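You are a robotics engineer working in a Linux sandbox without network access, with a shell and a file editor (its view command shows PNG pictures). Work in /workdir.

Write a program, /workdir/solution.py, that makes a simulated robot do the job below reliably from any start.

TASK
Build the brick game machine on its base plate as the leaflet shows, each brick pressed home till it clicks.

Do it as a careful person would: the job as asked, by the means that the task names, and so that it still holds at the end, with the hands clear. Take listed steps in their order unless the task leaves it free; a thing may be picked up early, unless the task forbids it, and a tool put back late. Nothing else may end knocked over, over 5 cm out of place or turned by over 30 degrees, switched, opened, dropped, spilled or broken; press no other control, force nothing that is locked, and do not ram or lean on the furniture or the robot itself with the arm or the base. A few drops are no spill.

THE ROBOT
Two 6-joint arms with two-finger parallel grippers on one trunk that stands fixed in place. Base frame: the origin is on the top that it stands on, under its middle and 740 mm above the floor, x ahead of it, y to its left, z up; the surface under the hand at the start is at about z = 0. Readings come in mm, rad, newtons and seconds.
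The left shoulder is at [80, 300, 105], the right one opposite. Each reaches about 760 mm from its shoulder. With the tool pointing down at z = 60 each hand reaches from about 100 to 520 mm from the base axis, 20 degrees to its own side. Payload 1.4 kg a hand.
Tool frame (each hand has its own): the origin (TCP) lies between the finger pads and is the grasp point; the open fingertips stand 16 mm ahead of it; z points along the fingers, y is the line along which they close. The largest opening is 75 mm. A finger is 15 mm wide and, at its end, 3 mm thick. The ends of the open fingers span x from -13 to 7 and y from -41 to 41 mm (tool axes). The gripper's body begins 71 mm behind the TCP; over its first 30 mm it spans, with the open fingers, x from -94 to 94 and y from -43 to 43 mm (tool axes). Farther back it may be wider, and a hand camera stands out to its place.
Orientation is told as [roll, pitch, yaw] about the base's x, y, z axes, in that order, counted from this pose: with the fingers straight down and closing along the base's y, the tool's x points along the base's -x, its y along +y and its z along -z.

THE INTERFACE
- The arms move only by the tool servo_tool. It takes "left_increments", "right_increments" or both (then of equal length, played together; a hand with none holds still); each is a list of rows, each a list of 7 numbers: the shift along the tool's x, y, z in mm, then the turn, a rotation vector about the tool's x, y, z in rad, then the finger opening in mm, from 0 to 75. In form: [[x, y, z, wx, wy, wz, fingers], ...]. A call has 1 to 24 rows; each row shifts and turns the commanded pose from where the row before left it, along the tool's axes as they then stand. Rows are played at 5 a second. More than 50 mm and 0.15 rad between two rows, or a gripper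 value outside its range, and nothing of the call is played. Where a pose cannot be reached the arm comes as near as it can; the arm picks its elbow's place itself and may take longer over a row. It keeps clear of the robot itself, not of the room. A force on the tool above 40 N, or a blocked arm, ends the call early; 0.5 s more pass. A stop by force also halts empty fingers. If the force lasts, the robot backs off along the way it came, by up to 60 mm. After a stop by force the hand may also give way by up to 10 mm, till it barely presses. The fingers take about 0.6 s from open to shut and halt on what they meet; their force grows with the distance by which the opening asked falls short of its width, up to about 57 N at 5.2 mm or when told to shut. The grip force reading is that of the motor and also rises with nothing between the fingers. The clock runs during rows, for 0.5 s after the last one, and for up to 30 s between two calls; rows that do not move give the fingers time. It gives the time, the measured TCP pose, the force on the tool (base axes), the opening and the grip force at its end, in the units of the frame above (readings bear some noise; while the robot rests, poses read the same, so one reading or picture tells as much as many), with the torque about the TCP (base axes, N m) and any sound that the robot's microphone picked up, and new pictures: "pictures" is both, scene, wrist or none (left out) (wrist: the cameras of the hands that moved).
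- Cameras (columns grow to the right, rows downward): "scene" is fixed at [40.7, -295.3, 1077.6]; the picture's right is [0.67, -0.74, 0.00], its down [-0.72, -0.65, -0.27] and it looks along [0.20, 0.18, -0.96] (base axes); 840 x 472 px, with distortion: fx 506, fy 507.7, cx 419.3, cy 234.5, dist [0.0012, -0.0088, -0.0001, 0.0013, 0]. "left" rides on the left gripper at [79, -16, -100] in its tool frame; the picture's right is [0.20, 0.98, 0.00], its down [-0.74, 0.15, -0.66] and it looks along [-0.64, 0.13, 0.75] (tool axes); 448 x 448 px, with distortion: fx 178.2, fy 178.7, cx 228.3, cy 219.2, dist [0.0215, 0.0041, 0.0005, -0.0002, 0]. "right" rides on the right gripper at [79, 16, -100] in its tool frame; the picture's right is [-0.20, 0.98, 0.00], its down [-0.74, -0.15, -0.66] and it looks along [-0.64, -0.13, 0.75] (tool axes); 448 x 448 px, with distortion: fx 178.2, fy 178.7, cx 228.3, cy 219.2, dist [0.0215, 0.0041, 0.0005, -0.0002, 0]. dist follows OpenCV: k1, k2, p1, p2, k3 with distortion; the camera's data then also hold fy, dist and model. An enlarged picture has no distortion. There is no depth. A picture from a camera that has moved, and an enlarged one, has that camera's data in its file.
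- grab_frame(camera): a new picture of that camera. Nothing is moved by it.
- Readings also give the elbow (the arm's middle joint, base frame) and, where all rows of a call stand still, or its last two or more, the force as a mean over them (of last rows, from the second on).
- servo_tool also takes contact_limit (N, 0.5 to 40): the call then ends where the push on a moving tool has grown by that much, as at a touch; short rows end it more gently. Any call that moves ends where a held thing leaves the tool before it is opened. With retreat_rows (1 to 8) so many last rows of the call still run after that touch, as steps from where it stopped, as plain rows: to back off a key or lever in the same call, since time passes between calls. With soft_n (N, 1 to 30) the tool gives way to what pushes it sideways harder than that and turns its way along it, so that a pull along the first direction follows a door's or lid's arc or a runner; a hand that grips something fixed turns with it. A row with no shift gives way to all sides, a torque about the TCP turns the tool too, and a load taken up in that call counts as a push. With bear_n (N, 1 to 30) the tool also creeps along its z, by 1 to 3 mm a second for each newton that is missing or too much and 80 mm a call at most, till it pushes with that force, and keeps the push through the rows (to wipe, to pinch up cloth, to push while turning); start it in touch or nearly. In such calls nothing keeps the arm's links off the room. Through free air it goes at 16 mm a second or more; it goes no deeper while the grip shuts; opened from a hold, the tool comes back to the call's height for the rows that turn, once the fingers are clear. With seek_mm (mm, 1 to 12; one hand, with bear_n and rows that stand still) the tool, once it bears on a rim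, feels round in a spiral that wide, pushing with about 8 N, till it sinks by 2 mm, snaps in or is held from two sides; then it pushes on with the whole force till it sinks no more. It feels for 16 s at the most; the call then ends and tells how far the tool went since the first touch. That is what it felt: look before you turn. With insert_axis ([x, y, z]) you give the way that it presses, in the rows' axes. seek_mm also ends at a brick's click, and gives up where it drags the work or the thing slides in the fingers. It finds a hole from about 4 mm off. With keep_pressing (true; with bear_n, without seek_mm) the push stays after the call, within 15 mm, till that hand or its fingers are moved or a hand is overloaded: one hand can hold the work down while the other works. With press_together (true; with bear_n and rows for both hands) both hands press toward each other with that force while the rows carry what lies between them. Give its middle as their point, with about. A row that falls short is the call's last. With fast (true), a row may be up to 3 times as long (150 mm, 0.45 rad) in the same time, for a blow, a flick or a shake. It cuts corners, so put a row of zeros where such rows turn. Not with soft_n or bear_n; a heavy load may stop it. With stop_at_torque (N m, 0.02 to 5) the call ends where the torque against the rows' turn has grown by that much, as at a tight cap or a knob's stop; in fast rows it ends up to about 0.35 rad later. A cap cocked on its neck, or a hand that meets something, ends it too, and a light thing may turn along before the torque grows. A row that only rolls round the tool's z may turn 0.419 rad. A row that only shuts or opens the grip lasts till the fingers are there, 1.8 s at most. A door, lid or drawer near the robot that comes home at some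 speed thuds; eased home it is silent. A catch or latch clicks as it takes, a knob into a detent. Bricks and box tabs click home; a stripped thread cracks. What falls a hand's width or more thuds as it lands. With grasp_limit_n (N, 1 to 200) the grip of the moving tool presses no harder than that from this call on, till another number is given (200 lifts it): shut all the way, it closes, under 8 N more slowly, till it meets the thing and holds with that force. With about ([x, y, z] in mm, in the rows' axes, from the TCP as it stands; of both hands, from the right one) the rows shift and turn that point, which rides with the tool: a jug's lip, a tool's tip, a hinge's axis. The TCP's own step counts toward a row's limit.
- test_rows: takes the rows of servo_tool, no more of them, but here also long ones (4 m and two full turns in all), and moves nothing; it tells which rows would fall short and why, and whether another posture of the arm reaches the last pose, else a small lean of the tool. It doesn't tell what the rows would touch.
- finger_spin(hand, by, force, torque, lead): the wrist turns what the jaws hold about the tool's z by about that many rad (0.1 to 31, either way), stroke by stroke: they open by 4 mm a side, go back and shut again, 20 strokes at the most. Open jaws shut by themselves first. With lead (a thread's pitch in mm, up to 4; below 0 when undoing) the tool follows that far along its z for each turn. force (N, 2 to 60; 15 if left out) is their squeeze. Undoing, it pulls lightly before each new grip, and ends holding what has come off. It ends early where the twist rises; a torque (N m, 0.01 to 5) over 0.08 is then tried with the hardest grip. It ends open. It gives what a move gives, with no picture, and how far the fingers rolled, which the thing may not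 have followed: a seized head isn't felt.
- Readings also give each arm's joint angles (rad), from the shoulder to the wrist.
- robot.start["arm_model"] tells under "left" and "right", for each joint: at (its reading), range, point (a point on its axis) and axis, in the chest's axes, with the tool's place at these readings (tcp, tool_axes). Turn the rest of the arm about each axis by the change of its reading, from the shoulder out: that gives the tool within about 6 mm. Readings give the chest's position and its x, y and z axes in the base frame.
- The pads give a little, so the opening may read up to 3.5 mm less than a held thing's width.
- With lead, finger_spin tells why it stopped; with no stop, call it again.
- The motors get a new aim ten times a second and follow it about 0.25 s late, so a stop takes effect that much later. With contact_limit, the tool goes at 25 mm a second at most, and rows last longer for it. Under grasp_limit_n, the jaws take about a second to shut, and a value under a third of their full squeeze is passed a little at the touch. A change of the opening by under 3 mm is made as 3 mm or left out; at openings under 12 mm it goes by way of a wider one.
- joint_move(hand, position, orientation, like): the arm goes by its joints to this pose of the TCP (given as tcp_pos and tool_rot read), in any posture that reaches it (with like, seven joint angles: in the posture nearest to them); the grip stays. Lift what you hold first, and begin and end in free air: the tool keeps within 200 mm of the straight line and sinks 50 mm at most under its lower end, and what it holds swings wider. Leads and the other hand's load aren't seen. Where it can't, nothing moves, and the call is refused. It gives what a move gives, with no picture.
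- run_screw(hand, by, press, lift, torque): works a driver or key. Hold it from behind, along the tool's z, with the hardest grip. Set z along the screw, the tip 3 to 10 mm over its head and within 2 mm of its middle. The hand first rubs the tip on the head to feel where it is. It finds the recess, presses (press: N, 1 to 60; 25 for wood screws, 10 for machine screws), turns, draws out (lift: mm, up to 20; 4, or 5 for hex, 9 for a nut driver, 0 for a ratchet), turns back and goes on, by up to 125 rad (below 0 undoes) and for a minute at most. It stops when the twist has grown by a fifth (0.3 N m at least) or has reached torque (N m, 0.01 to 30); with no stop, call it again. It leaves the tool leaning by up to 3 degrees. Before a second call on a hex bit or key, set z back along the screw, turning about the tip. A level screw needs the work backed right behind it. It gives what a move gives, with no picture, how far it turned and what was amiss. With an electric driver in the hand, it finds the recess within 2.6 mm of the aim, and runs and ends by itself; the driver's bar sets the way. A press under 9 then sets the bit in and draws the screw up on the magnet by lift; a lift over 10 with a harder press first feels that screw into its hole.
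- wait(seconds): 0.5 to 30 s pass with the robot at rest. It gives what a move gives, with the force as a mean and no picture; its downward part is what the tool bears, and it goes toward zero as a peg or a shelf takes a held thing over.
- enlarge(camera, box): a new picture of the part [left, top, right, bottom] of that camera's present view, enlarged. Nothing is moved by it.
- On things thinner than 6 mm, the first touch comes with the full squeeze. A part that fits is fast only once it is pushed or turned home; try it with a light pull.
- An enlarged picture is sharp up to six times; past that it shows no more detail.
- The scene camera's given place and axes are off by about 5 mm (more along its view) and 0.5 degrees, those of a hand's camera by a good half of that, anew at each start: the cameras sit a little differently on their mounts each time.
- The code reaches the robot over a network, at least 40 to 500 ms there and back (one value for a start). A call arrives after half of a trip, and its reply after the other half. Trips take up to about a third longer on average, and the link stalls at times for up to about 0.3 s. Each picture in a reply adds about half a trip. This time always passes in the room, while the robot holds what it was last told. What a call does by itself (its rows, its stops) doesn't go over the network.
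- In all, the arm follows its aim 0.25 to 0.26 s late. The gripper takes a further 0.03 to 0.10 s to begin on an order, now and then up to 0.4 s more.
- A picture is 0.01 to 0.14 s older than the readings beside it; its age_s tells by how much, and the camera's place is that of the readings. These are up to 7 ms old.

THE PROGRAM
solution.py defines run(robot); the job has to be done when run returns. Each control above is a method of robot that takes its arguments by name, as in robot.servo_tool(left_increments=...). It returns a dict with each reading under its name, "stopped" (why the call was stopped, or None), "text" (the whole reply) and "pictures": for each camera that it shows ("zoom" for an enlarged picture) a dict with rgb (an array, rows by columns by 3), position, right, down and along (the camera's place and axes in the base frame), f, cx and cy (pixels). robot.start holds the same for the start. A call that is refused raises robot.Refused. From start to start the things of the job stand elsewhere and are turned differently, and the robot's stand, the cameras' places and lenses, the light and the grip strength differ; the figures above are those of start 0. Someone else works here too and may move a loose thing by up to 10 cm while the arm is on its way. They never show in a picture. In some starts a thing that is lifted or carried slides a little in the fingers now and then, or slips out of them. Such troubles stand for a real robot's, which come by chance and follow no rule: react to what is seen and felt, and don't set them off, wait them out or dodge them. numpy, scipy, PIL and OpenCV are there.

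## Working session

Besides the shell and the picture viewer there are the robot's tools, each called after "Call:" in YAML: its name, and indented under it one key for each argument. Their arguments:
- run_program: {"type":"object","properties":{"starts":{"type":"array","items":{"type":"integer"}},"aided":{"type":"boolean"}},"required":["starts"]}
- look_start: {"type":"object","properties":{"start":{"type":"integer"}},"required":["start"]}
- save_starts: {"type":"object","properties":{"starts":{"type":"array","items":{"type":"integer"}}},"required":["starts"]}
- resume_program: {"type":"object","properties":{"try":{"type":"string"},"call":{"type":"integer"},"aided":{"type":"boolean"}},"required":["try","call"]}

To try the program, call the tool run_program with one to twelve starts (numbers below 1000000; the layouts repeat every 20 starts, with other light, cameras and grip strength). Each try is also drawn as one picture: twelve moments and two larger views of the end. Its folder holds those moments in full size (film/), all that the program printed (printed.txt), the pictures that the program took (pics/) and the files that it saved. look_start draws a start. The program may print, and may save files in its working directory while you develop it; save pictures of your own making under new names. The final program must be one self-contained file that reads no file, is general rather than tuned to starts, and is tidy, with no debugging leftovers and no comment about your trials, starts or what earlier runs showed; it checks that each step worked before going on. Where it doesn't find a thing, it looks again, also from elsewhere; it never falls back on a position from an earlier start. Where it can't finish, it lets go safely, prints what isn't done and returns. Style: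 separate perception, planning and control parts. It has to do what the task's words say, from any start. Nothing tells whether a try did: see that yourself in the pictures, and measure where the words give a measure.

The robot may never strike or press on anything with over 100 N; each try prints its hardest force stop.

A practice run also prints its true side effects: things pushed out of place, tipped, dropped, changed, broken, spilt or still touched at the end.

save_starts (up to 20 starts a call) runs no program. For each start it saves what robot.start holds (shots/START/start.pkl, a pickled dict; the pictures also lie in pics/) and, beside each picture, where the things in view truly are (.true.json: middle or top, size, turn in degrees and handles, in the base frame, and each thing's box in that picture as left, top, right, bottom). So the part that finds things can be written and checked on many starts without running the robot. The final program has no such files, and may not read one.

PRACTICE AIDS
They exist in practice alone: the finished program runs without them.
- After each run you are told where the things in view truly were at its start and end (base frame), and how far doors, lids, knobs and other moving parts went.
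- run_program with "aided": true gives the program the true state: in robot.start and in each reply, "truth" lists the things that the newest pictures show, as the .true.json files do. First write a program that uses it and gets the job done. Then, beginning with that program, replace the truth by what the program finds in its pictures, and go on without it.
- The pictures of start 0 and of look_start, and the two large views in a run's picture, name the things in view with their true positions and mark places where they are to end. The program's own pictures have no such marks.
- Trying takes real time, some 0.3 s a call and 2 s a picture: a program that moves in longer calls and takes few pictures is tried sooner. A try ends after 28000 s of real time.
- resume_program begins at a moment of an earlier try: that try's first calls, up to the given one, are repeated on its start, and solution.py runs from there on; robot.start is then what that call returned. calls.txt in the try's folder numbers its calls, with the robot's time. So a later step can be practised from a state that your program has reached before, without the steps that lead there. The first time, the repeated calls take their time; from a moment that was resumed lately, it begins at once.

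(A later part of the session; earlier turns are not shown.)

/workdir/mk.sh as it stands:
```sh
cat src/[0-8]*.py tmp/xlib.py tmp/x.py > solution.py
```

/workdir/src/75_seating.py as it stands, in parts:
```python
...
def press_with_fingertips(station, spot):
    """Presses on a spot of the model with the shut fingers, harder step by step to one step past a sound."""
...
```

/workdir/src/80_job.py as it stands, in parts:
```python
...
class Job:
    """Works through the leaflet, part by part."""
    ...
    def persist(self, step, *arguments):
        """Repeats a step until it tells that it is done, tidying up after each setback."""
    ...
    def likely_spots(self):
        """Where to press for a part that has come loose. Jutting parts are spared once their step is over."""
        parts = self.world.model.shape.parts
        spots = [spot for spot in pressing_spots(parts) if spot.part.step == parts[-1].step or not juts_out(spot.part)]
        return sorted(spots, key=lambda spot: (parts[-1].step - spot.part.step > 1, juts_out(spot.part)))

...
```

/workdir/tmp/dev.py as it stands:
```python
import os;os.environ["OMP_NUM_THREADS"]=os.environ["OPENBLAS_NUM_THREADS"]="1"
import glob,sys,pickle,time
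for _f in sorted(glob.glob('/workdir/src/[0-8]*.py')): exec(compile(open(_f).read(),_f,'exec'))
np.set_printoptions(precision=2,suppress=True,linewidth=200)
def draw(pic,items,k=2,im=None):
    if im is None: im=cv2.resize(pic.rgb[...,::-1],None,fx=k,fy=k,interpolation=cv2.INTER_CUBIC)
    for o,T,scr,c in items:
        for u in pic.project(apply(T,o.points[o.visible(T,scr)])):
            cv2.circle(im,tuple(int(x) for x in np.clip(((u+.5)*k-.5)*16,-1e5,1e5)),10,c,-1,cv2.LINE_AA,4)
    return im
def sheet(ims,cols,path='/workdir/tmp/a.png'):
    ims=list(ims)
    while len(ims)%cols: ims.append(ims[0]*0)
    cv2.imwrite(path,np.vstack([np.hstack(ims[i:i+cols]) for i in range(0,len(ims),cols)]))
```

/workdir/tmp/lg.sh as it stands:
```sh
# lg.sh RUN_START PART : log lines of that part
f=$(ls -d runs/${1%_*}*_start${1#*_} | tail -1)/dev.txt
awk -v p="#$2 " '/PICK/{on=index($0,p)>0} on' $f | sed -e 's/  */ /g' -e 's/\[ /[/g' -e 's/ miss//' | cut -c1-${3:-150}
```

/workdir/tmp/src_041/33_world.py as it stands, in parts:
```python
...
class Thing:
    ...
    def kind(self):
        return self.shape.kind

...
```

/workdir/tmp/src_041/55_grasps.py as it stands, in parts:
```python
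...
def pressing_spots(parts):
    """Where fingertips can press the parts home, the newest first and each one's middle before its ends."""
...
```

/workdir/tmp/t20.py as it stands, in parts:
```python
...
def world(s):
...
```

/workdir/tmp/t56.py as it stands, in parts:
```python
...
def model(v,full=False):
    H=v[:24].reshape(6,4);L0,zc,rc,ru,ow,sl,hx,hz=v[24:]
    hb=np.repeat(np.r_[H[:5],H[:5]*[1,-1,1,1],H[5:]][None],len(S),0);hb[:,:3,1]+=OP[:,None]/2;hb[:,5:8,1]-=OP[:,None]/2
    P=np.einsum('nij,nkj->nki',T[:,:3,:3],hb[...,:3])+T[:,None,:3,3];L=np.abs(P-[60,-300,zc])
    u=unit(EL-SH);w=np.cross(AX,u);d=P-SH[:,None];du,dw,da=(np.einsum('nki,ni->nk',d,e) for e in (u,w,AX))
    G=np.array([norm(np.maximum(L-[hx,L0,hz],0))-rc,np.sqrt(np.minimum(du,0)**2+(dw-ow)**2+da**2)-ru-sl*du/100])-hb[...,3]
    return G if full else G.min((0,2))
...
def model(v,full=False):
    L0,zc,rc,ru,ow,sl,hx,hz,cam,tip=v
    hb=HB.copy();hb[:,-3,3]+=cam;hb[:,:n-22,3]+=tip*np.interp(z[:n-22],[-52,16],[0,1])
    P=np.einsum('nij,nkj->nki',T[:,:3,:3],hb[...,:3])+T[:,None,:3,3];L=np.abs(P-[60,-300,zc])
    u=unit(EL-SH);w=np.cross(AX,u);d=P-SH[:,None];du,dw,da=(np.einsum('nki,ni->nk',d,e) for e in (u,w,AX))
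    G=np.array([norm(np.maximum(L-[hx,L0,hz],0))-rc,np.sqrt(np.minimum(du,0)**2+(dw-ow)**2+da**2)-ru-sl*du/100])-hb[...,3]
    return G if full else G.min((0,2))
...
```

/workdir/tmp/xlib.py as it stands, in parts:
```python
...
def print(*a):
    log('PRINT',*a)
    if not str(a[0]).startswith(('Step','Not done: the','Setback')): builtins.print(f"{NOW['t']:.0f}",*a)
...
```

```bash
cd /workdir && cat src/60_arm.py
```

```text
# =============================================================================
# Control: one soft arm with its gripper and camera
# =============================================================================

class Setback(Exception):
    """A step did not work and may be tried anew."""


class ModelMoved(Setback):
    """The model has to be found again first."""


class OutOfReach(Setback):
    """An arm cannot take a pose, or the robot keeps it from there."""


class Arm:
    """Drives the joints through their friction: each one moves only when its aim is a band ahead of it."""

    BAND = np.array([7, 25, 21, 22, 18, 18]) * 1e-3
    STICTION = np.array([[6, 18, 12, 7, 7, 0], [6, 3, 8, 7, 8, 0]]) * 1e-3
    PULSE_GAIN = np.array([0.45, 0.8, 0.6, 0.55, 0.45, 0.55])
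    PULSE_SCATTER = np.array([1.2, 4.0, 3.0, 2.0, 1.2, 1.2]) * 1e-3
    SHOULDER = np.eye(6)[1]

    def __init__(self, robot, hand, sounds):
        self.robot, self.hand, self.side = robot, hand, HANDS[hand]
        self.chain = Chain(robot.start["arm_model"][hand], np.round(robot.start["chest position"]), self.side)
        self.lens = robot.start["pictures"][hand]
        self.sounds = sounds
        self._read(robot.start)
        self.aim = self.q.copy()
        self.push = np.zeros(6)
        self.bands, self.stiction = np.array([self.BAND] * 2), self.STICTION.copy()
        self.fingers = FULL_OPENING
        self.held = self.grasp = None
        self.given_mount = inverse(self.chain.forward(self.q)) @ camera_frame(self.lens)
        self.calibration = Calibration(self.chain, self.given_mount)

    def _read(self, reply):
        self.reply = reply
        angles = np.array(reply[f"{self.hand}_joint angles"])[MOVING_JOINTS]
        implied = self.chain.solve(tool_pose(reply[f"{self.hand}_tcp_pos"], *reply[f"{self.hand}_tool_rot"][::-1]))
        agree = implied is not None and np.abs(implied - angles).max() < 0.01
        self.q = (angles + implied) / 2 if agree else angles
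        self.opening = reply[f"{self.hand}_gripper_width"]
        self.force = np.array(reply[f"{self.hand}_contact_force"])
        self.sounds += (reply.get("heard") or "").replace(",", " ").split()

    @property
    def tool(self):
        return self.calibration.tool(self.q, self.push)

    @property
    def load(self):
        """The held piece in the base frame."""
        return Thing(self.held.shape, self.tool @ self.held.frame)

    @property
    def has_load(self):
        return self.held is not None and self.opening > self.grasp.width - 3

    def posture(self, tool):
        q = self.calibration.solve(tool)
        if self.chain.slack(q) < 0.025:
            raise OutOfReach(f"the {self.hand} arm does not reach")
        return q

    def _rows(self, aims):
        poses = [self.chain.forward(q) for q in [self.aim, *aims]]
        return {f"{self.hand}_increments": [[*twist_between(a, b).tolist(), float(self.fingers)]
                                            for a, b in zip(poses, poses[1:])]}

    def allows(self, way, aims):
        """Whether the robot would take these joint aims at the end of a way, with the fingers as they are."""
        short = re.search(r"short: rows? ([\d, ]+)", self.robot.test_rows(**self._rows([*way, *aims]))["text"])
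        return short is None or max(map(int, re.findall(r"\d+", short[1]))) <= len(way)

    def play(self, aims, step=45.0):
        """Sends joint aims, one to a row unless they lie more than a step apart. Tells whether none fell short."""
        aims = self._paced(np.clip(aims, *(self.chain.limits + [0.012, -0.012]).T), step)
        for first in range(0, len(aims), 24):
            self._read(self.robot.servo_tool(**self._rows(aims[first:first + 24])))
            self.aim = np.array(aims[first:first + 24][-1])
            if self.reply["stopped"]:
                self.aim = self.q.copy()
                raise Setback(f"the {self.hand} arm was stopped: {self.reply['stopped']}")
            if f"{self.hand} hand out of reach" in self.reply["text"]:
                self.reset_aim()
                return False
        return True

    def reset_aim(self):
        """Rows count from the commanded pose, which any stop changes; this makes it the present pose."""
        self.aim = self.q.copy()
        with contextlib.suppress(self.robot.Refused):
            self._read(self.robot.joint_move(hand=self.hand, position=self.reply[f"{self.hand}_tcp_pos"],
                                             orientation=self.reply[f"{self.hand}_tool_rot"],
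                                             like=self.reply[f"{self.hand}_joint angles"]))

    def _paced(self, aims, step):
        """The aims with as many between them as keeps each row within the step."""
        result, last = [], self.aim
        for aim in aims:
            for count in itertools.count(1):
                between = np.linspace(last, aim, count + 1)
                poses = [self.chain.forward(q) for q in between]
                twists = np.array([twist_between(a, b) for a, b in zip(poses, poses[1:])])
                if norm(twists[:, :3]).max() <= step and norm(twists[:, 3:]).max() <= 0.14:
                    break
            result += list(between[1:])
            last = aim
        return result

    def lead(self, change):
        """How far the aims have to be ahead of joints that are to change by so much."""
        return np.clip(change / 0.004, -1, 1) * np.where(change > 0, self.bands[1], self.bands[0])

    def follow(self, path):
        """Takes the joints briskly along a path, and tells whether they got to its end."""
        changes = np.diff([self.q, *path], axis=0)
        aims = [q + 0.85 * self.lead(change) for q, change in zip(path, changes)]
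        self.push = np.where(np.abs(changes[-1]) > 0.004, np.sign(changes[-1]), self.push)
        return self.play(aims + aims[-1:] * 2) or np.abs(self.q - path[-1]).max() < 0.06

    def slide(self, tool):
        """Takes the tool gently along a straight line, and learns from how far each joint trails."""
        start, step = self.tool, twist_between(self.tool, tool)
        shares = np.linspace(0, 1, int(norm(step[:3]) / 25) + 2)[1:]
        path = [self.q] + [self.posture(twisted(start, step * share)) for share in shares]
        changes = np.diff(path, axis=0)
        self.push = np.where(np.abs(changes[-1]) > 0.004, np.sign(changes[-1]), self.push)
        self.play([self.q + 0.9 * self.lead(changes[0])])
        aims = [q + self.lead(change) for q, change in zip(path[1:], changes)]
        if self.play(aims + aims[-1:], 12.0):
            entries = (changes[-1] > 0).astype(int), range(6)
            trail = np.clip(np.sign(changes[-1]) * (self.aim - self.q), 0.2 * self.BAND, 1.9 * self.BAND)
            self.bands[entries] += 0.4 * (trail - self.bands[entries]) * (np.abs(changes[-1]) > 0.015)
        elif norm(twist_between(self.tool, tool)[:3]) > 12:
            raise OutOfReach(f"the {self.hand} arm fell short of its aim")

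    def misalignment(self, carried, target, tolerance, hover=0.0):
        """How far a frame that rides on the tool is from its target, and how the joints change that, in tolerances.

        With a hover, the frame is to wait that high, where the shoulder alone will bring it down onto the target.
        """
        now, jacobian = self.tool @ carried, self.chain.jacobian(self.q, carried[:3, 3])
        error = np.r_[target[:3, 3] - now[:3, 3], rotvec(target[:3, :3] @ now[:3, :3].T)]
        landing = np.eye(6)
        if hover:
            landing[[0, 1, 3, 4, 5], 2] = -jacobian[[0, 1, 3, 4, 5], 1] / jacobian[2, 1]
        return (landing @ error + hover * np.eye(6)[2]) / tolerance, landing @ jacobian / tolerance[:, None]

    def nudge(self, error, effect):
        """Mends a misalignment by a brief pulse on those joints that add the least scatter."""
        def plan(joints):
            change = np.zeros(6)
            change[list(joints)] = np.linalg.lstsq(effect[:, joints], error, rcond=None)[0]
            left, scatter = error - effect @ change, np.hypot(self.PULSE_SCATTER, 0.25 * change) * (change != 0)
            return not within_tolerance(left, 0.8), left @ left + ((effect * scatter) ** 2).sum(), change

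        choices = (joints for count in range(1, 7) for joints in itertools.combinations(range(6), count))
        change = min(map(plan, choices), key=lambda option: option[:2])[2]
        start, way, size = self.q, np.sign(change), np.abs(change)
        entries = (way > 0).astype(int), range(6)
        pulse = self.bands[entries] + self.stiction[entries] + np.minimum(size / self.PULSE_GAIN, size + 0.009)
        self.push = np.where(way != 0, way, self.push)
        if self.play([start + way * pulse, start + change], 49.0):
            lacking = way * (start + change - self.q) / self.PULSE_GAIN
            self.stiction[entries] += np.clip(lacking * 0.7 / (1 + size / 0.01), -0.005, 0.005)
            self.stiction = np.clip(self.stiction, self.STICTION - 0.012, self.STICTION + 0.016)

    def align(self, carried, target, tolerance, hover=0.0, tries=8):
        for _ in range(tries):
            error, effect = self.misalignment(carried, target, tolerance, hover)
            if within_tolerance(error):
                break
            self.nudge(error, effect)

    def swing(self, point, height, gently=False):
        """Brings a point of the tool to a height by the shoulder, while friction holds the other joints."""
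        start, slope = self.q, self.chain.jacobian(self.q, point)[2, 1]
        way = self.push[1] = 1 if apply(self.tool, point)[2] > height else -1
        for extra in (0, 0.004) if gently else (0, 0.005, 0.01):
            to_go = (height - apply(self.tool, point)[2]) / slope
            if extra and way * to_go * -slope < 1.0:
                break
            taut = self.q[1] - start[1] + way * (self.bands[int(way > 0), 1] + extra)
            self.play(start + np.outer(taut + np.linspace(0, to_go, 3), self.SHOULDER), 12.0)

    def swing_up(self, height):
        self.swing(TIP * Z, apply(self.tool, TIP * Z)[2] + height)

    def rise(self, height):
        """Lifts the tool straight up or, where the arm cannot do that, by the shoulder alone."""
        goal = shift(height * Z) @ self.tool
        try:
            self.slide(goal)
        except OutOfReach:
            self.swing(TIP * Z, apply(goal, TIP * Z)[2])

    def press(self, point, force):
        """Presses a point of the tool straight down, and stays a while to hear what that does."""
        aim = pressing_aim(self.chain, self.q, point, force - 1.5 * (1 - self.SHOULDER)) + self.lead(self.SHOULDER)
        self.play([*np.linspace(self.aim, aim, 4)[1:], *[aim] * 4])

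    def relax(self):
        self.play(np.linspace(self.aim, self.q + 0.7 * self.lead(-self.SHOULDER), 3)[1:])

    def grip(self, opening):
        self.fingers = opening
        self.play([self.aim] * 2)

    def take(self, area):
        """A view of an area of the hand's picture, once the arm is at rest."""
        for _ in range(3):
            data = self.robot.enlarge(camera=self.hand, box=list(area))["pictures"]["zoom"]
            view = View(data, self.calibration, self.q, self.push.copy(), self.opening)
            moved = twist_between(self.chain.forward(self.q) @ self.given_mount, camera_frame(data))
            if norm(moved[:3]) < 2 and norm(moved[3:]) < 0.013:
                break
            self.play([self.aim])
        return view

    def look(self, points, margin=12.0):
        """A view that shows the given points of the base frame."""
        seen = apply(inverse(self.tool @ self.calibration.mount), points)
        flat = seen[:, :2] / np.maximum(seen[:, 2:], 30)
        flat *= 1 + self.lens["dist"][0] * (flat ** 2).sum(1, keepdims=True)
        size = np.array(self.lens["rgb"].shape[1::-1])
        pixels = np.clip(flat * self.lens["f"] + [self.lens["cx"], self.lens["cy"]], 0, size)
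        side = int(np.clip(np.ptp(pixels, axis=0).max() + 2 * margin, size.min() / 5, size.min()))
        left, top = np.clip((pixels.min(0) + pixels.max(0) - side) / 2, 0, size - side).astype(int).tolist()
        return self.take([left, top, left + side, top + side])


def tolerances(across, height, tilt, yaw):
    return np.array([across, across, height, tilt, tilt, yaw])


def within_tolerance(error, factor=1.0):
    return max(norm(error[:2]), abs(error[2]), norm(error[3:5]), abs(error[5])) < factor
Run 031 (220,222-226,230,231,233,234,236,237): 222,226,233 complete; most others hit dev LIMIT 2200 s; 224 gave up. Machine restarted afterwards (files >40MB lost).
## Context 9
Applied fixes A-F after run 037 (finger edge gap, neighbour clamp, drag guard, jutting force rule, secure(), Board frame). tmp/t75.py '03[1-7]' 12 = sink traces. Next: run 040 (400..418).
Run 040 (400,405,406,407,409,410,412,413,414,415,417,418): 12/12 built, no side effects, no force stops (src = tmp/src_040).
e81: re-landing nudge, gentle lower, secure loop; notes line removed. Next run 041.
```

```bash
cd /workdir && cat tmp/x.py && cat tmp/xlib.py | head -60 && grep -n "def pressing_spots" -B3 -A40 src/55_grasps.py && grep -n "def rising_forces" -A14 src/55_grasps.py
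```

```text
LIMIT=3600;RESUME=None;DEVLOOK=False

import pickle,time,traceback,builtins
np.set_printoptions(precision=2,suppress=True,linewidth=220)
LOGF=open('dev.txt','w');REC=dict(pulses=[],views=[],fits=[]);NOW=dict(t=0,call=0,pic=0)
def log(*a): builtins.print(f"[{NOW['t']:.0f} c{NOW['call']} v{len(REC['views'])-1}]",*a,file=LOGF,flush=True)
def print(*a):
    log('PRINT',*a)
    if not str(a[0]).startswith(('Step','Not done: the','Setback')): builtins.print(f"{NOW['t']:.0f}",*a)
class Spy:
    def __init__(s,r):
        s.r=r;s.start=dict(r.start)
        if RESUME: s.start['pictures']=pickle.load(open(f'/workdir/runs/{RESUME[0]}/rec.pkl','rb'))['start']['pictures']
        s.Refused=r.Refused
    def __getattr__(s,n):
        def f(**k):
            if NOW['t']>LIMIT: raise KeyboardInterrupt
            x=getattr(s.r,n)(**k);NOW['call']+=1;NOW['t']=x.get('t',NOW['t'])
            if x.get('heard'): log('HEARD',x['heard'],'|',[f.name for f in traceback.extract_stack() if f.name not in ('_','f','play')][-2:])
            elif 'heard' in x['text']: log('LOSTSOUND',n,x['text'][-200:])
            if x.get('stopped'): log('STOPPED',x['stopped'],[l for l in x['text'].split('\n') if not l.startswith(('left','right','chest','t:'))])
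            if 'out of reach' in x['text']: log('SHORT',[l for l in x['text'].split('\n') if 'out of reach' in l],[f.name for f in traceback.extract_stack() if f.name not in ('_','f','play')][-3:])
            return x
        return f
def wrapm(owner,name):
    def deco(w):
        old=getattr(owner,name) if owner else globals()[name]
        def f(*a,**k): return w(old,*a,**k)
        setattr(owner,name,f) if owner else globals().__setitem__(name,f)
    return deco
DEG=np.array([1,1,1,57.3,57.3,57.3])
def desc(t): return f"{t.kind.name} {t.centre.round()} y{np.degrees(heading(t.frame)):.0f} t{np.degrees(np.arccos(np.clip(t.frame[2,2],-1,1))):.0f} s{t.score:.2f}"
@wrapm(Arm,'take')
def _(o,a,area):
    v=o(a,area);d=dict(v.data);d['rgb']=cv2.imencode('.jpg',d['rgb'],[cv2.IMWRITE_JPEG_QUALITY,97,cv2.IMWRITE_JPEG_SAMPLING_FACTOR,cv2.IMWRITE_JPEG_SAMPLING_FACTOR_444])[1]
    w=JOB[0].world
    REC['views'].append(dict(data=d,hand=a.hand,q=v.q,camera=v.camera,mount=a.calibration.mount,opening=v.opening,board=w.board and w.board.frame,model=w.model and (w.model.frame.copy(),len(w.model.shape.parts))));return v
@wrapm(Arm,'nudge')
def _(o,a,e,J):
    q=a.q.copy();K=(a.bands.copy(),a.stiction.copy());aims=[];p=a.play
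    a.play=lambda A,*r:(aims.append(np.array(A)),p(A,*r))
    try:o(a,e,J)
    finally:del a.play
    REC['pulses'].append((a.hand,q,aims[0]-q,a.q-q,K,e))
@wrapm(None,'refit')
def _(o,p,t,c,f=()):
    r=o(p,t,c,f);REC['fits'].append((len(REC['views'])-1,t.kind.name,len(t.shape.parts),t.frame.copy(),c,r.frame.copy(),r.score,[x.extremes for x in f]));return r
@wrapm(None,'pieces_in')
def _(o,v,*a):
    r=o(v,*a)
    if JOB[0].world.pieces:log('  found',[desc(t) for t in r if t.score>.4])
    return r
@wrapm(None,'mount_from_fingertips')
def _(o,v):
    r=o(v);log('mount',round(r[1],2));return r
@wrapm(Job,'prepare')
def _(o,j):
    r=o(j);log('board',j.world.board.frame[:2,3],heading(j.world.board.frame),'offsets',[a.calibration.offsets*1e3 for a in j.arms])
    for t in j.world.things:log('  ',desc(t))
    return r
@wrapm(None,'pick_up')
134-    forces: np.ndarray
135-
136-
137:def pressing_spots(parts):
138-    """Where fingertips can press the parts home, the newest first and each one's middle before its ends."""
139-    for part in parts[:0:-1]:
140-        studs = engaged_studs(part)
141-        if juts_out(part):
142-            groups, forces = studs[:, None], np.arange(3, 10, 1.5)
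143-        else:
144-            groups = [studs] + [studs[studs[:, 0] * way > 0] for way in (-1, 1)]
145-            forces = np.arange(4, min(14 + 3.5 * len(studs), HARDEST_PRESS + 1), 5)
146-        for group in groups:
147-            top = apply(part.frame, np.clip(group.mean(0), part.kind.studs.min(0), part.kind.studs.max(0)) + STUD_HEIGHT * Z)
148-            if not filled(parts, top + FINGER_CONE):
149-                yield PressingSpot(part, top, forces)
150-
151-
152-def free_places(arms, world, without=None):
153-    """Level places with room around them: one that both arms reach, and one before each arm."""
154-    things = [thing for thing in world.things if thing is not without]
155-    places = np.concatenate([table_cells(side, 0, 380) for side in HANDS.values()])
156-    places[:, 2] = world.board.height(places)
157-    places = places[(np.abs(world.board.inside(places)) > 52) & (world.board.depths(places)[:, 2] > 0)]
158-    room = Blocks([each for thing in things for each in thing.blocks] + stand_blocks(arms)).distances(places)
159-    merit = np.minimum(room, 85) + 0.4 * np.minimum(norm(places - world.model.frame[:3, 3]), 190) - 1000 * (room < 45)
160-    strain = [0.3 * np.maximum(np.abs(norm(places - arm.chain.base) - 340) - 60, 0) for arm in arms]
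161-    return places[sorted({(merit - each).argmax() for each in (np.max(strain, 0), *strain)})]
162-
163-
164-def spots_at(places, rests):
165-    return [shift(place + rest.height * Z) @ turn(Z * angle) @ rest.frame
166-            for rest in rests for place in places for angle in np.arange(12) * np.pi / 6]
167-
168-
169-def spots_as_held(arms, world, arm):
170-    """Where the piece in this arm's hand could be laid, the least change of posture first."""
171-    def change(spot):
172-        q = arm.calibration.solve(spot @ inverse(arm.held.frame))
173-        return np.inf if q is None else norm(q - arm.q) + 3 * (1 - spot[2, 2])
174-
175-    return sorted(spots_at(free_places(arms, world), arm.held.shape.all_rests), key=change)
176-
177-
123:def rising_forces(part):
124-    """A light touch, then small steps from where the part's studs may go in up to what they can need."""
125-    count = len(engaged_studs(part))
126-    most = min(7 + 5 * count, 6 + 3.5 * count if juts_out(part) else HARDEST_PRESS)
127-    return [3.5, *np.arange(max(2 * count + 1, 5), most - 0.5, 1 + count / 2), most]
128-
129-
130-@dataclass(eq=False)
131-class PressingSpot:
132-    part: Part
133-    top: np.ndarray  # in the model's frame
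134-    forces: np.ndarray
135-
136-
137-def pressing_spots(parts):
```

```bash
cd /workdir && ls runs/041_start519 | head -20; ls runs/041_start519/pics | wc -l; cat tmp/show.py; sh tmp/lg.sh 041_519 12 | tail -32
```

```text
calls.txt
dev.txt
film
film.png
pics
printed.txt
rec.pkl
solution.py
764
exec(open('/workdir/tmp/dev.py').read())
KN={k.name:k for k in KIT}
def rec(r): return pickle.load(open(glob.glob(f'/workdir/runs/*{r}/rec.pkl')[-1] if '_' in r else sorted(glob.glob(f'/workdir/runs/*_start{r}/rec.pkl'))[-1],'rb'))
def picture(v):
    d=dict(v['data']);d['rgb']=cv2.imdecode(d['rgb'],1)
    return Picture(d,v['camera'],[s.moved(inverse(v['mount'])) for s in finger_solids(v['opening'])])
def shape_of(f): return piece_shape(KN[f[1]]) if f[1] in KN else model_shape(LEAFLET[:f[2]])
if __name__=='__main__':
    ims=[];k=1.5 if len(sys.argv)<4 else 1 if len(sys.argv)<6 else .7
    for a in sys.argv[1:]:
        r,i=a.split(':');R=rec(r);raw=i.endswith('r');i=int(i.rstrip('r'));p=picture(R['views'][i]);I=inverse(p.frame)
        F={f[1]:f for f in sorted(R['fits'],key=lambda f:f[6]) if f[0]==i and not raw}
        ims.append(draw(p,[(shape_of(f).outline,I@f[5],p.screens+[Solid(x).moved(I) for x in f[7]],(0,255,0) if f[1] in KN else (0,0,255)) for f in F.values()],k))
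    sheet(ims,min(3 if k>.9 else 4,len(ims)))
[1274 c923 v257] land 0 [-0.87 0.44 7.18 -0.41 0.61 -0. ] 0.68 0.67 F [1.7 1.8 0.2] W [322.2 5.4 79.7] [-0.1 -0.2] d0.1
[1276 c925 v258] land 0 [-0.26 0.24 7.12 -0.47 0.6 1.05] 0.69 0.66 F [1.2 0.5 0.7] W [322.3 5.1 79.5] [-0.1 -0.1] d0.2
[1279 c928 v259] land 0 [-0.03 0.26 4.75 -0.81 0.17 0.89] 0.73 0.68 F [-0.8 -2.1 2.1] W [322. 5.3 79.6] [-0.1 -0.1] d-0.1
[1282 c930 v260] push 3.5 [-0.02 0.25 4.76 -0.85 0.12 0.84] 0.73 0.67 F [-2.5 -4.3 3. ] W [322.4 4.9 79.1] [-0.1 -0.1] d-0.1
[1286 c933 v260] offset [0. -0.15] after [0.07 0.96]
[1286 c934 v261] land 0 [-0.17 0.97 7.84 -0.66 0.36 0.73] 0.71 0.68 F [4.4 4.7 -0.3] W [322.4 5.3 80.5] [-0.2 -0. ] d-0.8
[1287 c936 v262] land 0 [0.32 -1.27 8.04 0.05 0.08 0.17] 0.65 0.66 F [-0.3 -0.1 -0.1] W [323.7 4.1 79.6] [-0.2 -0.2] d-1.0
[1289 c938 v263] land 0 [0.04 0.53 8.24 0.53 0.33 -0.62] 0.73 0.67 F [0.6 2.1 1.6] W [323.4 4.1 79.6] [-0.1 -0.2] d-0.7
[1291 c940 v264] land 0 [-0.41 -0.7 8.14 0.3 0.7 -0.44] 0.67 0.66 F [1.1 1.8 1.8] W [324. 3.7 79.6] [-0.1 -0. ] d-0.7
[1292 c942 v265] land 0 [-0.31 -0.66 8.15 0.28 0.85 -0.12] 0.71 0.66 F [1.4 1.1 1.7] W [324. 3.8 79.6] [-0.2 -0.2] d-0.6
[1295 c945 v266] land 0 [-0.11 -0.67 3.94 -0.03 0.36 -0.04] 0.69 0.68 F [-1.3 -2.8 1.5] W [323.7 3.7 79.4] [-0.2 -0.2] d-0.7
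[1298 c947 v267] push 3.5 [-0.12 -0.64 3.92 0.06 0.45 0.08] 0.70 0.68 F [-2.8 -2.7 2.4] W [324.1 3.2 79.3] [-0.1 -0.2] d-0.7
[1301 c949 v268] push 5.0 [-0.21 -0.67 3.96 0.22 0.71 0.34] 0.70 0.69 F [-1.2 -1.8 5.2] W [323.7 3.6 79.2] [-0.1 -0.2] d-0.8
[1305 c952 v268] offset [0. 0.] after [-0.24 -0.86]
[1305 c953 v269] land 0 [-0.37 -0.84 8.22 0.52 1.04 0.07] 0.69 0.67 F [4.9 6.2 0.4] W [323.7 4.2 80.4] [-0.3 -0.2] d-0.4
[1307 c955 v270] land 0 [-0.27 -0.19 8.25 0.8 0.81 -0.09] 0.70 0.67 F [2.7 3.7 1.9] W [324. 4. 79.7] [-0.2 -0.2] d-0.5
[1310 c958 v271] land 0 [-0.16 -0.29 4.82 0.5 0.46 -0.03] 0.66 0.68 F [-2.1 -3.5 0.4] W [323.8 3.6 79.4] [-0.1 -0.3] d-0.5
[1312 c960 v272] push 3.5 [-0.36 -0.28 3.61 0.56 0.59 0.17] 0.72 0.69 F [-1.9 -2.4 2.3] W [323.2 3.6 79.2] [-0.1 -0.3] d-0.6
[1315 c962 v273] push 5.0 [-0.32 -0.31 3.57 0.57 0.58 0.22] 0.69 0.69 F [-1.4 -3. 4.9] W [323.2 3.7 79.1] [-0.1 -0.2] d-0.6
[1318 c964 v274] push 7.0 [-0.31 -0.3 2.36 0.55 0.43 0.24] 0.71 0.69 F [1. 0.3 7.1] W [322.6 4. 78.9] [-0.1 -0.3] d-0.4
[1320 c966 v275] push 9.0 [0.15 -0.06 0.16 0.35 -1.79 -2.09] 0.60 0.69 F [-1.5 -1.9 8. ] W [322.9 3.9 78.9] [-0.1 -0.2] d-0.7
[1323 c967 v275] HEARD click | ['push', 'press']
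[1323 c968 v276] push 11.0 [-0.01 0.05 0.09 1.07 -1.38 -1.95] 0.62 0.70 F [-1.5 -2. 11. ] W [322.7 3.7 78.2] [0. -0.2] d0.6
[1330 c973 v276] SEATED white 1x2 plate
[1346 c984 v277] tip 4.0 F [-2.6 -3. 3.3] [-0.4 -25. 74.6]
[1348 c985 v277] tip 9.0 F [-3.9 -3.7 7.1] [0. -24.4 73.7]
[1351 c986 v277] tip 14.0 F [0.5 0.4 15.3] [0. -25. 73.3]
[1353 c987 v277] tip 19.0 F [-1.7 -2. 18.9] [0.1 -25.1 72.3]
[1355 c988 v277] tip 24.0 F [-2.4 -3. 23.3] [1.1 -25.4 70. ]
[1362 c994 v277] FINGERTIP black 2x4 plate [-0. -24. 74.] False
[1362 c994 v277] PRINT Step 8: the white 1x2 plate is on
[1369 c998 v277] allows True
```

```bash
cd /workdir && sed -n 60,200p tmp/xlib.py; python3 tmp/show.py 519:295r 519:302r
```

```text
@wrapm(None,'pick_up')
def _(o,s,m):
    log(f'PICK #{LEAFLET.index(JOB[0].missing[0])}',desc(m.piece),m.arm.hand,f'own {s.space(m.arm).own_clearance(m.arm.calibration.solve(m.piece.frame@m.grasp.tool),m.grasp.opening):.0f} cost {m.cost:.1f} facing {m.grasp.facing} pitch {m.grasp.pitch:.2f} studs {m.grasp.on_studs} skew {norm(m.grasp.skew):.2f}',None if m.spot is None else m.spot[:3,3].round());snap()
    o(s,m);log('  held',m.arm.opening,f'{m.arm.held.score:.2f}',twist_between(inverse(m.grasp.tool),m.arm.held.frame)*DEG)
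@wrapm(None,'close_in')
def _(o,a,p,g,m):
    n=len(REC['pulses']);o(a,p,g,m);log('  grasp err',twist_between(p.frame@g.tool,a.tool)*DEG,'pulses',len(REC['pulses'])-n,f"s{REC['fits'][-1][6]:.2f}")
@wrapm(Seating,'observe')
def _(o,s,*a):
    o(s,*a);log('    ',[f.name for f in traceback.extract_stack() if f.name not in ('_','f','clicks')][-1][:5],getattr(s.arm,'asked',0),'miss',s.miss*DEG,f'{s.arm.held.score:.2f} {s.model.score:.2f}','F',s.arm.force,'W',s.seat[:3,3].round(1),(s.model.frame[2,:2]*57).round(1),f'd{norm(s.ranging.sights[-1])-s.ranging.distance:.1f}');s.arm.asked=0
@wrapm(Seating,'run')
def _(o,s):
    r=o(s);log('SEATED',s.part.kind.name);return r
@wrapm(None,'press_with_fingertips')
def _(o,s,p):
    n=len(s.sounds);o(s,p);log('FINGERTIP',p.part.kind.name,p.top.round(),'click' in s.sounds[n:])
@wrapm(Arm,'press')
def _(o,a,p,f,*t):
    o(a,p,f,*t);a.asked=f
    if not a.held: log('     tip',f,'F',a.force,apply(inverse(JOB[0].world.model.frame)@a.tool,p).round(1))
@wrapm(Seating,'let_go')
def _(o,s):
    o(s)
    if DEVLOOK: s.arm.look(s.model.extremes)
@wrapm(Job,'prepare')
def _(o,j):
    if RESUME is None: return o(j)
    R=pickle.load(open(f'/workdir/runs/{RESUME[0]}/rec.pkl','rb'));restore(j,R['snaps'][RESUME[1]]);NOW['call']=RESUME[1];return True
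@wrapm(Job,'build')
def _(o,j):
    try:o(j)
    except Exception as e:
        if not isinstance(e,Setback):print(traceback.format_exc()[-900:])
        raise
@wrapm(Arm,'allows')
def _(o,*a):
    r=o(*a);log('  allows',r);return r
@wrapm(None,'likeliest_offset')
def _(o,f):
    r=o(f)
    if f:log('    offset',r,'after',f[-1])
    return r
for _n in ('look_around','search_table','find_model','inspect_model'):
    @wrapm(Station,_n)
    def _(o,*a,_n=_n):
        log(_n);return o(*a)
JOB=[];SNAPS={}
@wrapm(Job,'__init__')
def _(o,j,r): o(j,r);JOB.append(j)
def snap():
    j=JOB[0];w=j.world
    SNAPS[NOW['call']]=pickle.loads(pickle.dumps(dict(arms=[dict(aim=a.aim,push=a.push,bands=a.bands,stiction=a.stiction,fingers=a.fingers,given_mount=a.given_mount,mount=a.calibration.mount,offsets=a.calibration.offsets,q=a.q) for a in j.arms],board=w.board.frame,model=(w.model.frame,len(w.model.shape.parts)),pieces=[(p.kind.name,p.frame) for p in w.pieces])))
def restore(j,S):
    for a,d in zip(j.arms,S['arms']):
        d=dict(d);a.calibration.mount=d.pop('mount');a.calibration.offsets=d.pop('offsets');a.__dict__.update(d)
    w=j.world;w.board=Board(S['board'] if S['board'].ndim>1 else shift([*S['board']+BOARD_HALF,0]));w.model=Thing(model_shape(LEAFLET[:S['model'][1]]),S['model'][0]);K={k.name:k for k in KIT}
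    w.pieces=[Thing(piece_shape(K[n]),f,.8) for n,f in S['pieces']]
@wrapm(None,'run')
def _(o,robot):
    try: o(Spy(robot))
    except KeyboardInterrupt: print('LIMIT')
    except Exception: print(traceback.format_exc()[-900:])
    finally:
        builtins.print('built',17-len(JOB[0].missing),'t',round(NOW['t']),'cpu',round(time.process_time()));REC['snaps']=SNAPS;REC['start']=robot.start
        size=len(pickle.dumps(REC))
        for v in REC['views']:
            if size<36e6: break
            old=v['data']['rgb'];v['data']['rgb']=cv2.imencode('.jpg',cv2.imdecode(old,1),[cv2.IMWRITE_JPEG_QUALITY,80])[1];size-=len(old)-len(v['data']['rgb'])
        pickle.dump(REC,open('rec.pkl','wb'))
```

View /workdir/tmp/a.png

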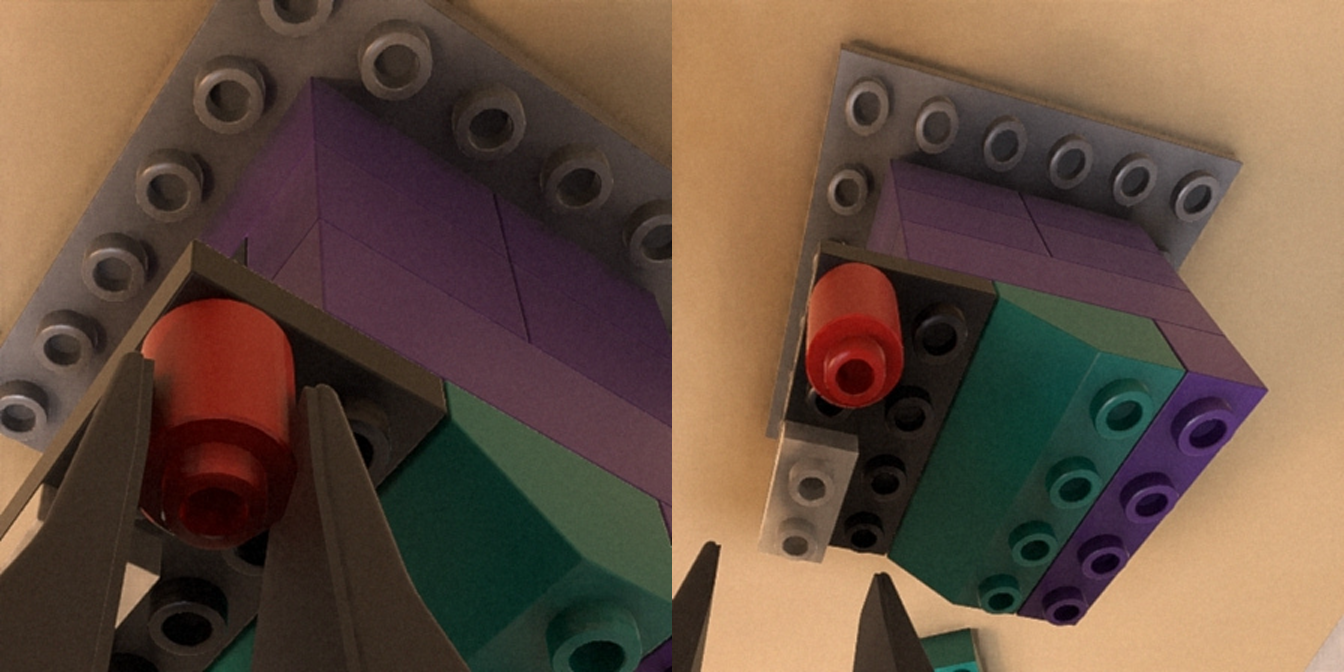

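```bash
cd /workdir && grep PICK runs/041_start519/dev.txt | tail -5 | cut -c1-80; sed -n 1,3p runs/041_start519/calls.txt; grep -n "" runs/041_start519/calls.txt | sed -n 1325,1335p | cut -c1-150
cat > tmp/x.py <<'E'
LIMIT=3600;RESUME=('041_start519',CALL);DEVLOOK=False
def _build(j):
    j.persist(j.prepare)
    spots=[s for s in pressing_spots(j.world.model.shape.parts) if s.part.kind.form=='round']
    j.station.last_driven=None
    s=spots[0]
    for f in ([3,6,9,10,11,12],[3,6,9,12,13,14,15,16,17,18]):
        s.forces=np.array(f,float)
        press_with_fingertips(j.station,s)
        print('sounds',j.station.sounds)
        if j.station.sounds: break
    if 'pop' in j.station.sounds:
        for s in j.likely_spots()[:2]:
            press_with_fingertips(j.station,s);print('sounds',j.station.sounds)
    raise KeyboardInterrupt
Job.build=_build
E
```

```text
[1369 c998 v277] PICK #13 red round brick [115. 184.  14.] y3 t1 s0.86 left own 
[1855 c1327 v310] PICK #14 teal 2x4 brick [ 361. -168.   21.] y101 t1 s0.95 righ
[1921 c1379 v326] PICK #15 purple 1x4 brick [ 206. -235.   12.] y94 t1 s0.90 rig
[1983 c1432 v342] PICK #16 yellow 2x4 brick [ 386. -267.   21.] y93 t0 s0.93 rig
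[2057 c1489 v356] PICK #17 purple 2x4 plate [384. 207.  14.] y69 t0 s0.95 left o
1 0.8 s joint_move
2 3.4 s servo_tool
3 4.3 s joint_move
1325:1325 1852.3 s servo_tool
1326:1326 1855.2 s servo_tool
1327:1327 1855.5 s enlarge
1328:1328 1862.1 s servo_tool
1329:1329 1863.0 s servo_tool
1330:1330 1863.9 s joint_move
1331:1331 1867.9 s servo_tool
1332:1332 1868.1 s enlarge
1333:1333 1869.5 s servo_tool
1334:1334 1871.2 s servo_tool
1335:1335 1872.1 s servo_tool
```

```bash
cd /workdir && sed -i 's/CALL/1327/' tmp/x.py && sh mk.sh
```

```text
(no output)
```

Call:
resume_program:
  try: "041_start519"
  call: 1327

```text
start 519: the program ran to its end; ended at 1970 s after 78 calls; force stops 0; side effects: none; picture: runs/042_start519/film.png
truly, at the start (base frame, mm): grey base plate middle [366.0, 6.0, 14.0], turned 68.0 degrees; purple two-by-four brick middle [426.0, 350.0, 21.0], turned -15.0 degrees; purple two-by-four brick middle [238.0, 382.0, 21.0], turned 162.0 degrees; black two-by-two brick middle [313.0, 110.0, 21.0], turned 118.0 degrees; purple two-by-four brick middle [500.0, 312.0, 21.0], turned -110.0 degrees; purple one-by-two brick middle [302.0, -390.0, 21.0], turned -2.0 degrees; purple one-by-two brick middle [240.0, 25.0, 21.0], turned 174.0 degrees; purple two-by-four brick middle [508.0, 31.0, 21.0], turned 114.0 degrees; purple two-by-four brick middle [322.0, 204.0, 21.0], turned 92.0 degrees; purple one-by-four brick middle [209.0, -234.0, 12.0], turned -86.0 degrees; teal two-by-four sloped brick middle [319.0, -286.0, 21.0], turned -26.0 degrees; black two-by-four building plate middle [466.0, -260.0, 14.0], turned 15.0 degrees; red round brick middle [114.0, 186.0, 12.0], turned 128.0 degrees; white one-by-two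 building plate middle [170.0, -126.0, 5.0], turned -71.0 degrees; teal two-by-four brick middle [363.0, -165.0, 21.0], turned -78.0 degrees; purple one-by-four brick middle [239.0, 129.0, 21.0], turned -125.0 degrees
truly, at the end (base frame, mm): grey base plate middle [367.0, 7.0, 14.0], turned 68.0 degrees; purple two-by-four brick middle [382.0, 1.0, 27.0], turned -112.0 degrees; purple two-by-four brick middle [352.0, 13.0, 27.0], turned 68.0 degrees; black two-by-two brick middle [352.0, 13.0, 46.0], turned 158.0 degrees; purple two-by-four brick middle [373.0, 22.0, 66.0], turned 158.0 degrees; purple one-by-two brick middle [343.0, -9.0, 46.0], turned 158.0 degrees; purple one-by-two brick middle [362.0, 35.0, 46.0], turned 158.0 degrees; purple two-by-four brick middle [361.0, -8.0, 66.0], turned -22.0 degrees; purple two-by-four brick middle [382.0, 1.0, 46.0], turned 68.0 degrees; purple one-by-four brick middle [209.0, -234.0, 12.0], turned -86.0 degrees; teal two-by-four sloped brick middle [367.0, 7.0, 85.0], turned 158.0 degrees; black two-by-four building plate middle [338.0, 19.0, 78.0], turned 68.0 degrees; red round brick middle [339.0, 44.0, 91.0], turned 78.0 degrees; white one-by-two building plate middle [324.0, 7.0, 85.0], turned 67.0 degrees; teal two-by-four brick middle [363.0, -165.0, 21.0], turned -78.0 degrees; purple one-by-four brick middle [390.0, -2.0, 85.0], turned -112.0 degrees
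1890 sounds []
1918 sounds ['pop', 'pop']
1942 sounds ['pop', 'pop', 'click']
1970 sounds ['pop', 'pop', 'click']
1970 LIMIT
built 13 t 1970 cpu 5
```

```bash
cd /workdir; sed -e 's/  */ /g' runs/042_start519/dev.txt | cut -c1-120
```

```text
[1874 c1340 v0] tip 3.0 F [-2.4 2.3 2.2] [-23.3 -39.6 94.4]
[1876 c1341 v0] tip 6.0 F [-3.3 3.3 4. ] [-21.8 -40.2 93.8]
[1878 c1342 v0] tip 9.0 F [-1.4 1.5 8.6] [-21.6 -40.4 93.7]
[1880 c1343 v0] tip 10.0 F [-5.5 4.6 9.4] [-22.2 -40.1 93.6]
[1882 c1344 v0] tip 11.0 F [-2.2 2.7 10.7] [-21.8 -40.2 93.5]
[1885 c1345 v0] tip 12.0 F [-2.1 2.2 11.3] [-21.7 -40.5 93.2]
[1890 c1349 v0] FINGERTIP red round brick [-24. -40. 94.] False
[1890 c1349 v0] PRINT sounds []
[1905 c1361 v1] tip 3.0 F [-2.7 3.4 3.4] [-24.6 -40.6 93.9]
[1907 c1362 v1] tip 6.0 F [-2.2 1.3 5.4] [-24.7 -40.6 93.7]
[1909 c1363 v1] tip 9.0 F [-2. 2. 8.2] [-24.5 -40.7 93.2]
[1911 c1364 v1] tip 12.0 F [-3. 2.1 11.2] [-24.3 -40.7 92.6]
[1913 c1365 v1] HEARD pop, pop | ['press_with_fingertips', 'press']
[1913 c1365 v1] tip 13.0 F [-3.7 2. 12.6] [-24. -42.2 92.1]
[1918 c1369 v1] FINGERTIP red round brick [-24. -40. 94.] False
[1918 c1369 v1] PRINT sounds ['pop', 'pop']
[1931 c1379 v2] tip 4.0 F [-5.1 5.5 2.9] [ 1.5 -24.5 74.3]
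[1933 c1380 v2] tip 9.0 F [-1.4 2.2 9.3] [ 1.7 -24.3 73.9]
[1936 c1381 v2] HEARD click | ['press_with_fingertips', 'press']
[1936 c1381 v2] tip 14.0 F [-5.2 4.8 12.8] [ 2.5 -24.2 72.5]
[1938 c1382 v2] tip 19.0 F [-3. 3.4 18.5] [ 3. -24.4 72.2]
[1942 c1386 v2] FINGERTIP black 2x4 plate [ -0. -24. 74.] True
[1942 c1386 v2] PRINT sounds ['pop', 'pop', 'click']
[1957 c1397 v3] tip 4.0 F [-2.9 3.5 2.6] [-15. -24.6 73.2]
[1959 c1398 v3] tip 9.0 F [-2.5 2. 8.1] [-15. -24.7 72.6]
[1961 c1399 v3] tip 14.0 F [-5.5 5.7 11.6] [-14.3 -25.1 72.2]
[1963 c1400 v3] tip 19.0 F [-3.1 3.8 17.8] [-14.3 -25.4 71.7]
[1965 c1401 v3] tip 24.0 F [-3.5 3.1 23. ] [-15.2 -25.3 70.5]
[1970 c1405 v3] FINGERTIP black 2x4 plate [-16. -24. 74.] False
[1970 c1405 v3] PRINT sounds ['pop', 'pop', 'click']
[1970 c1405 v3] PRINT LIMIT
```

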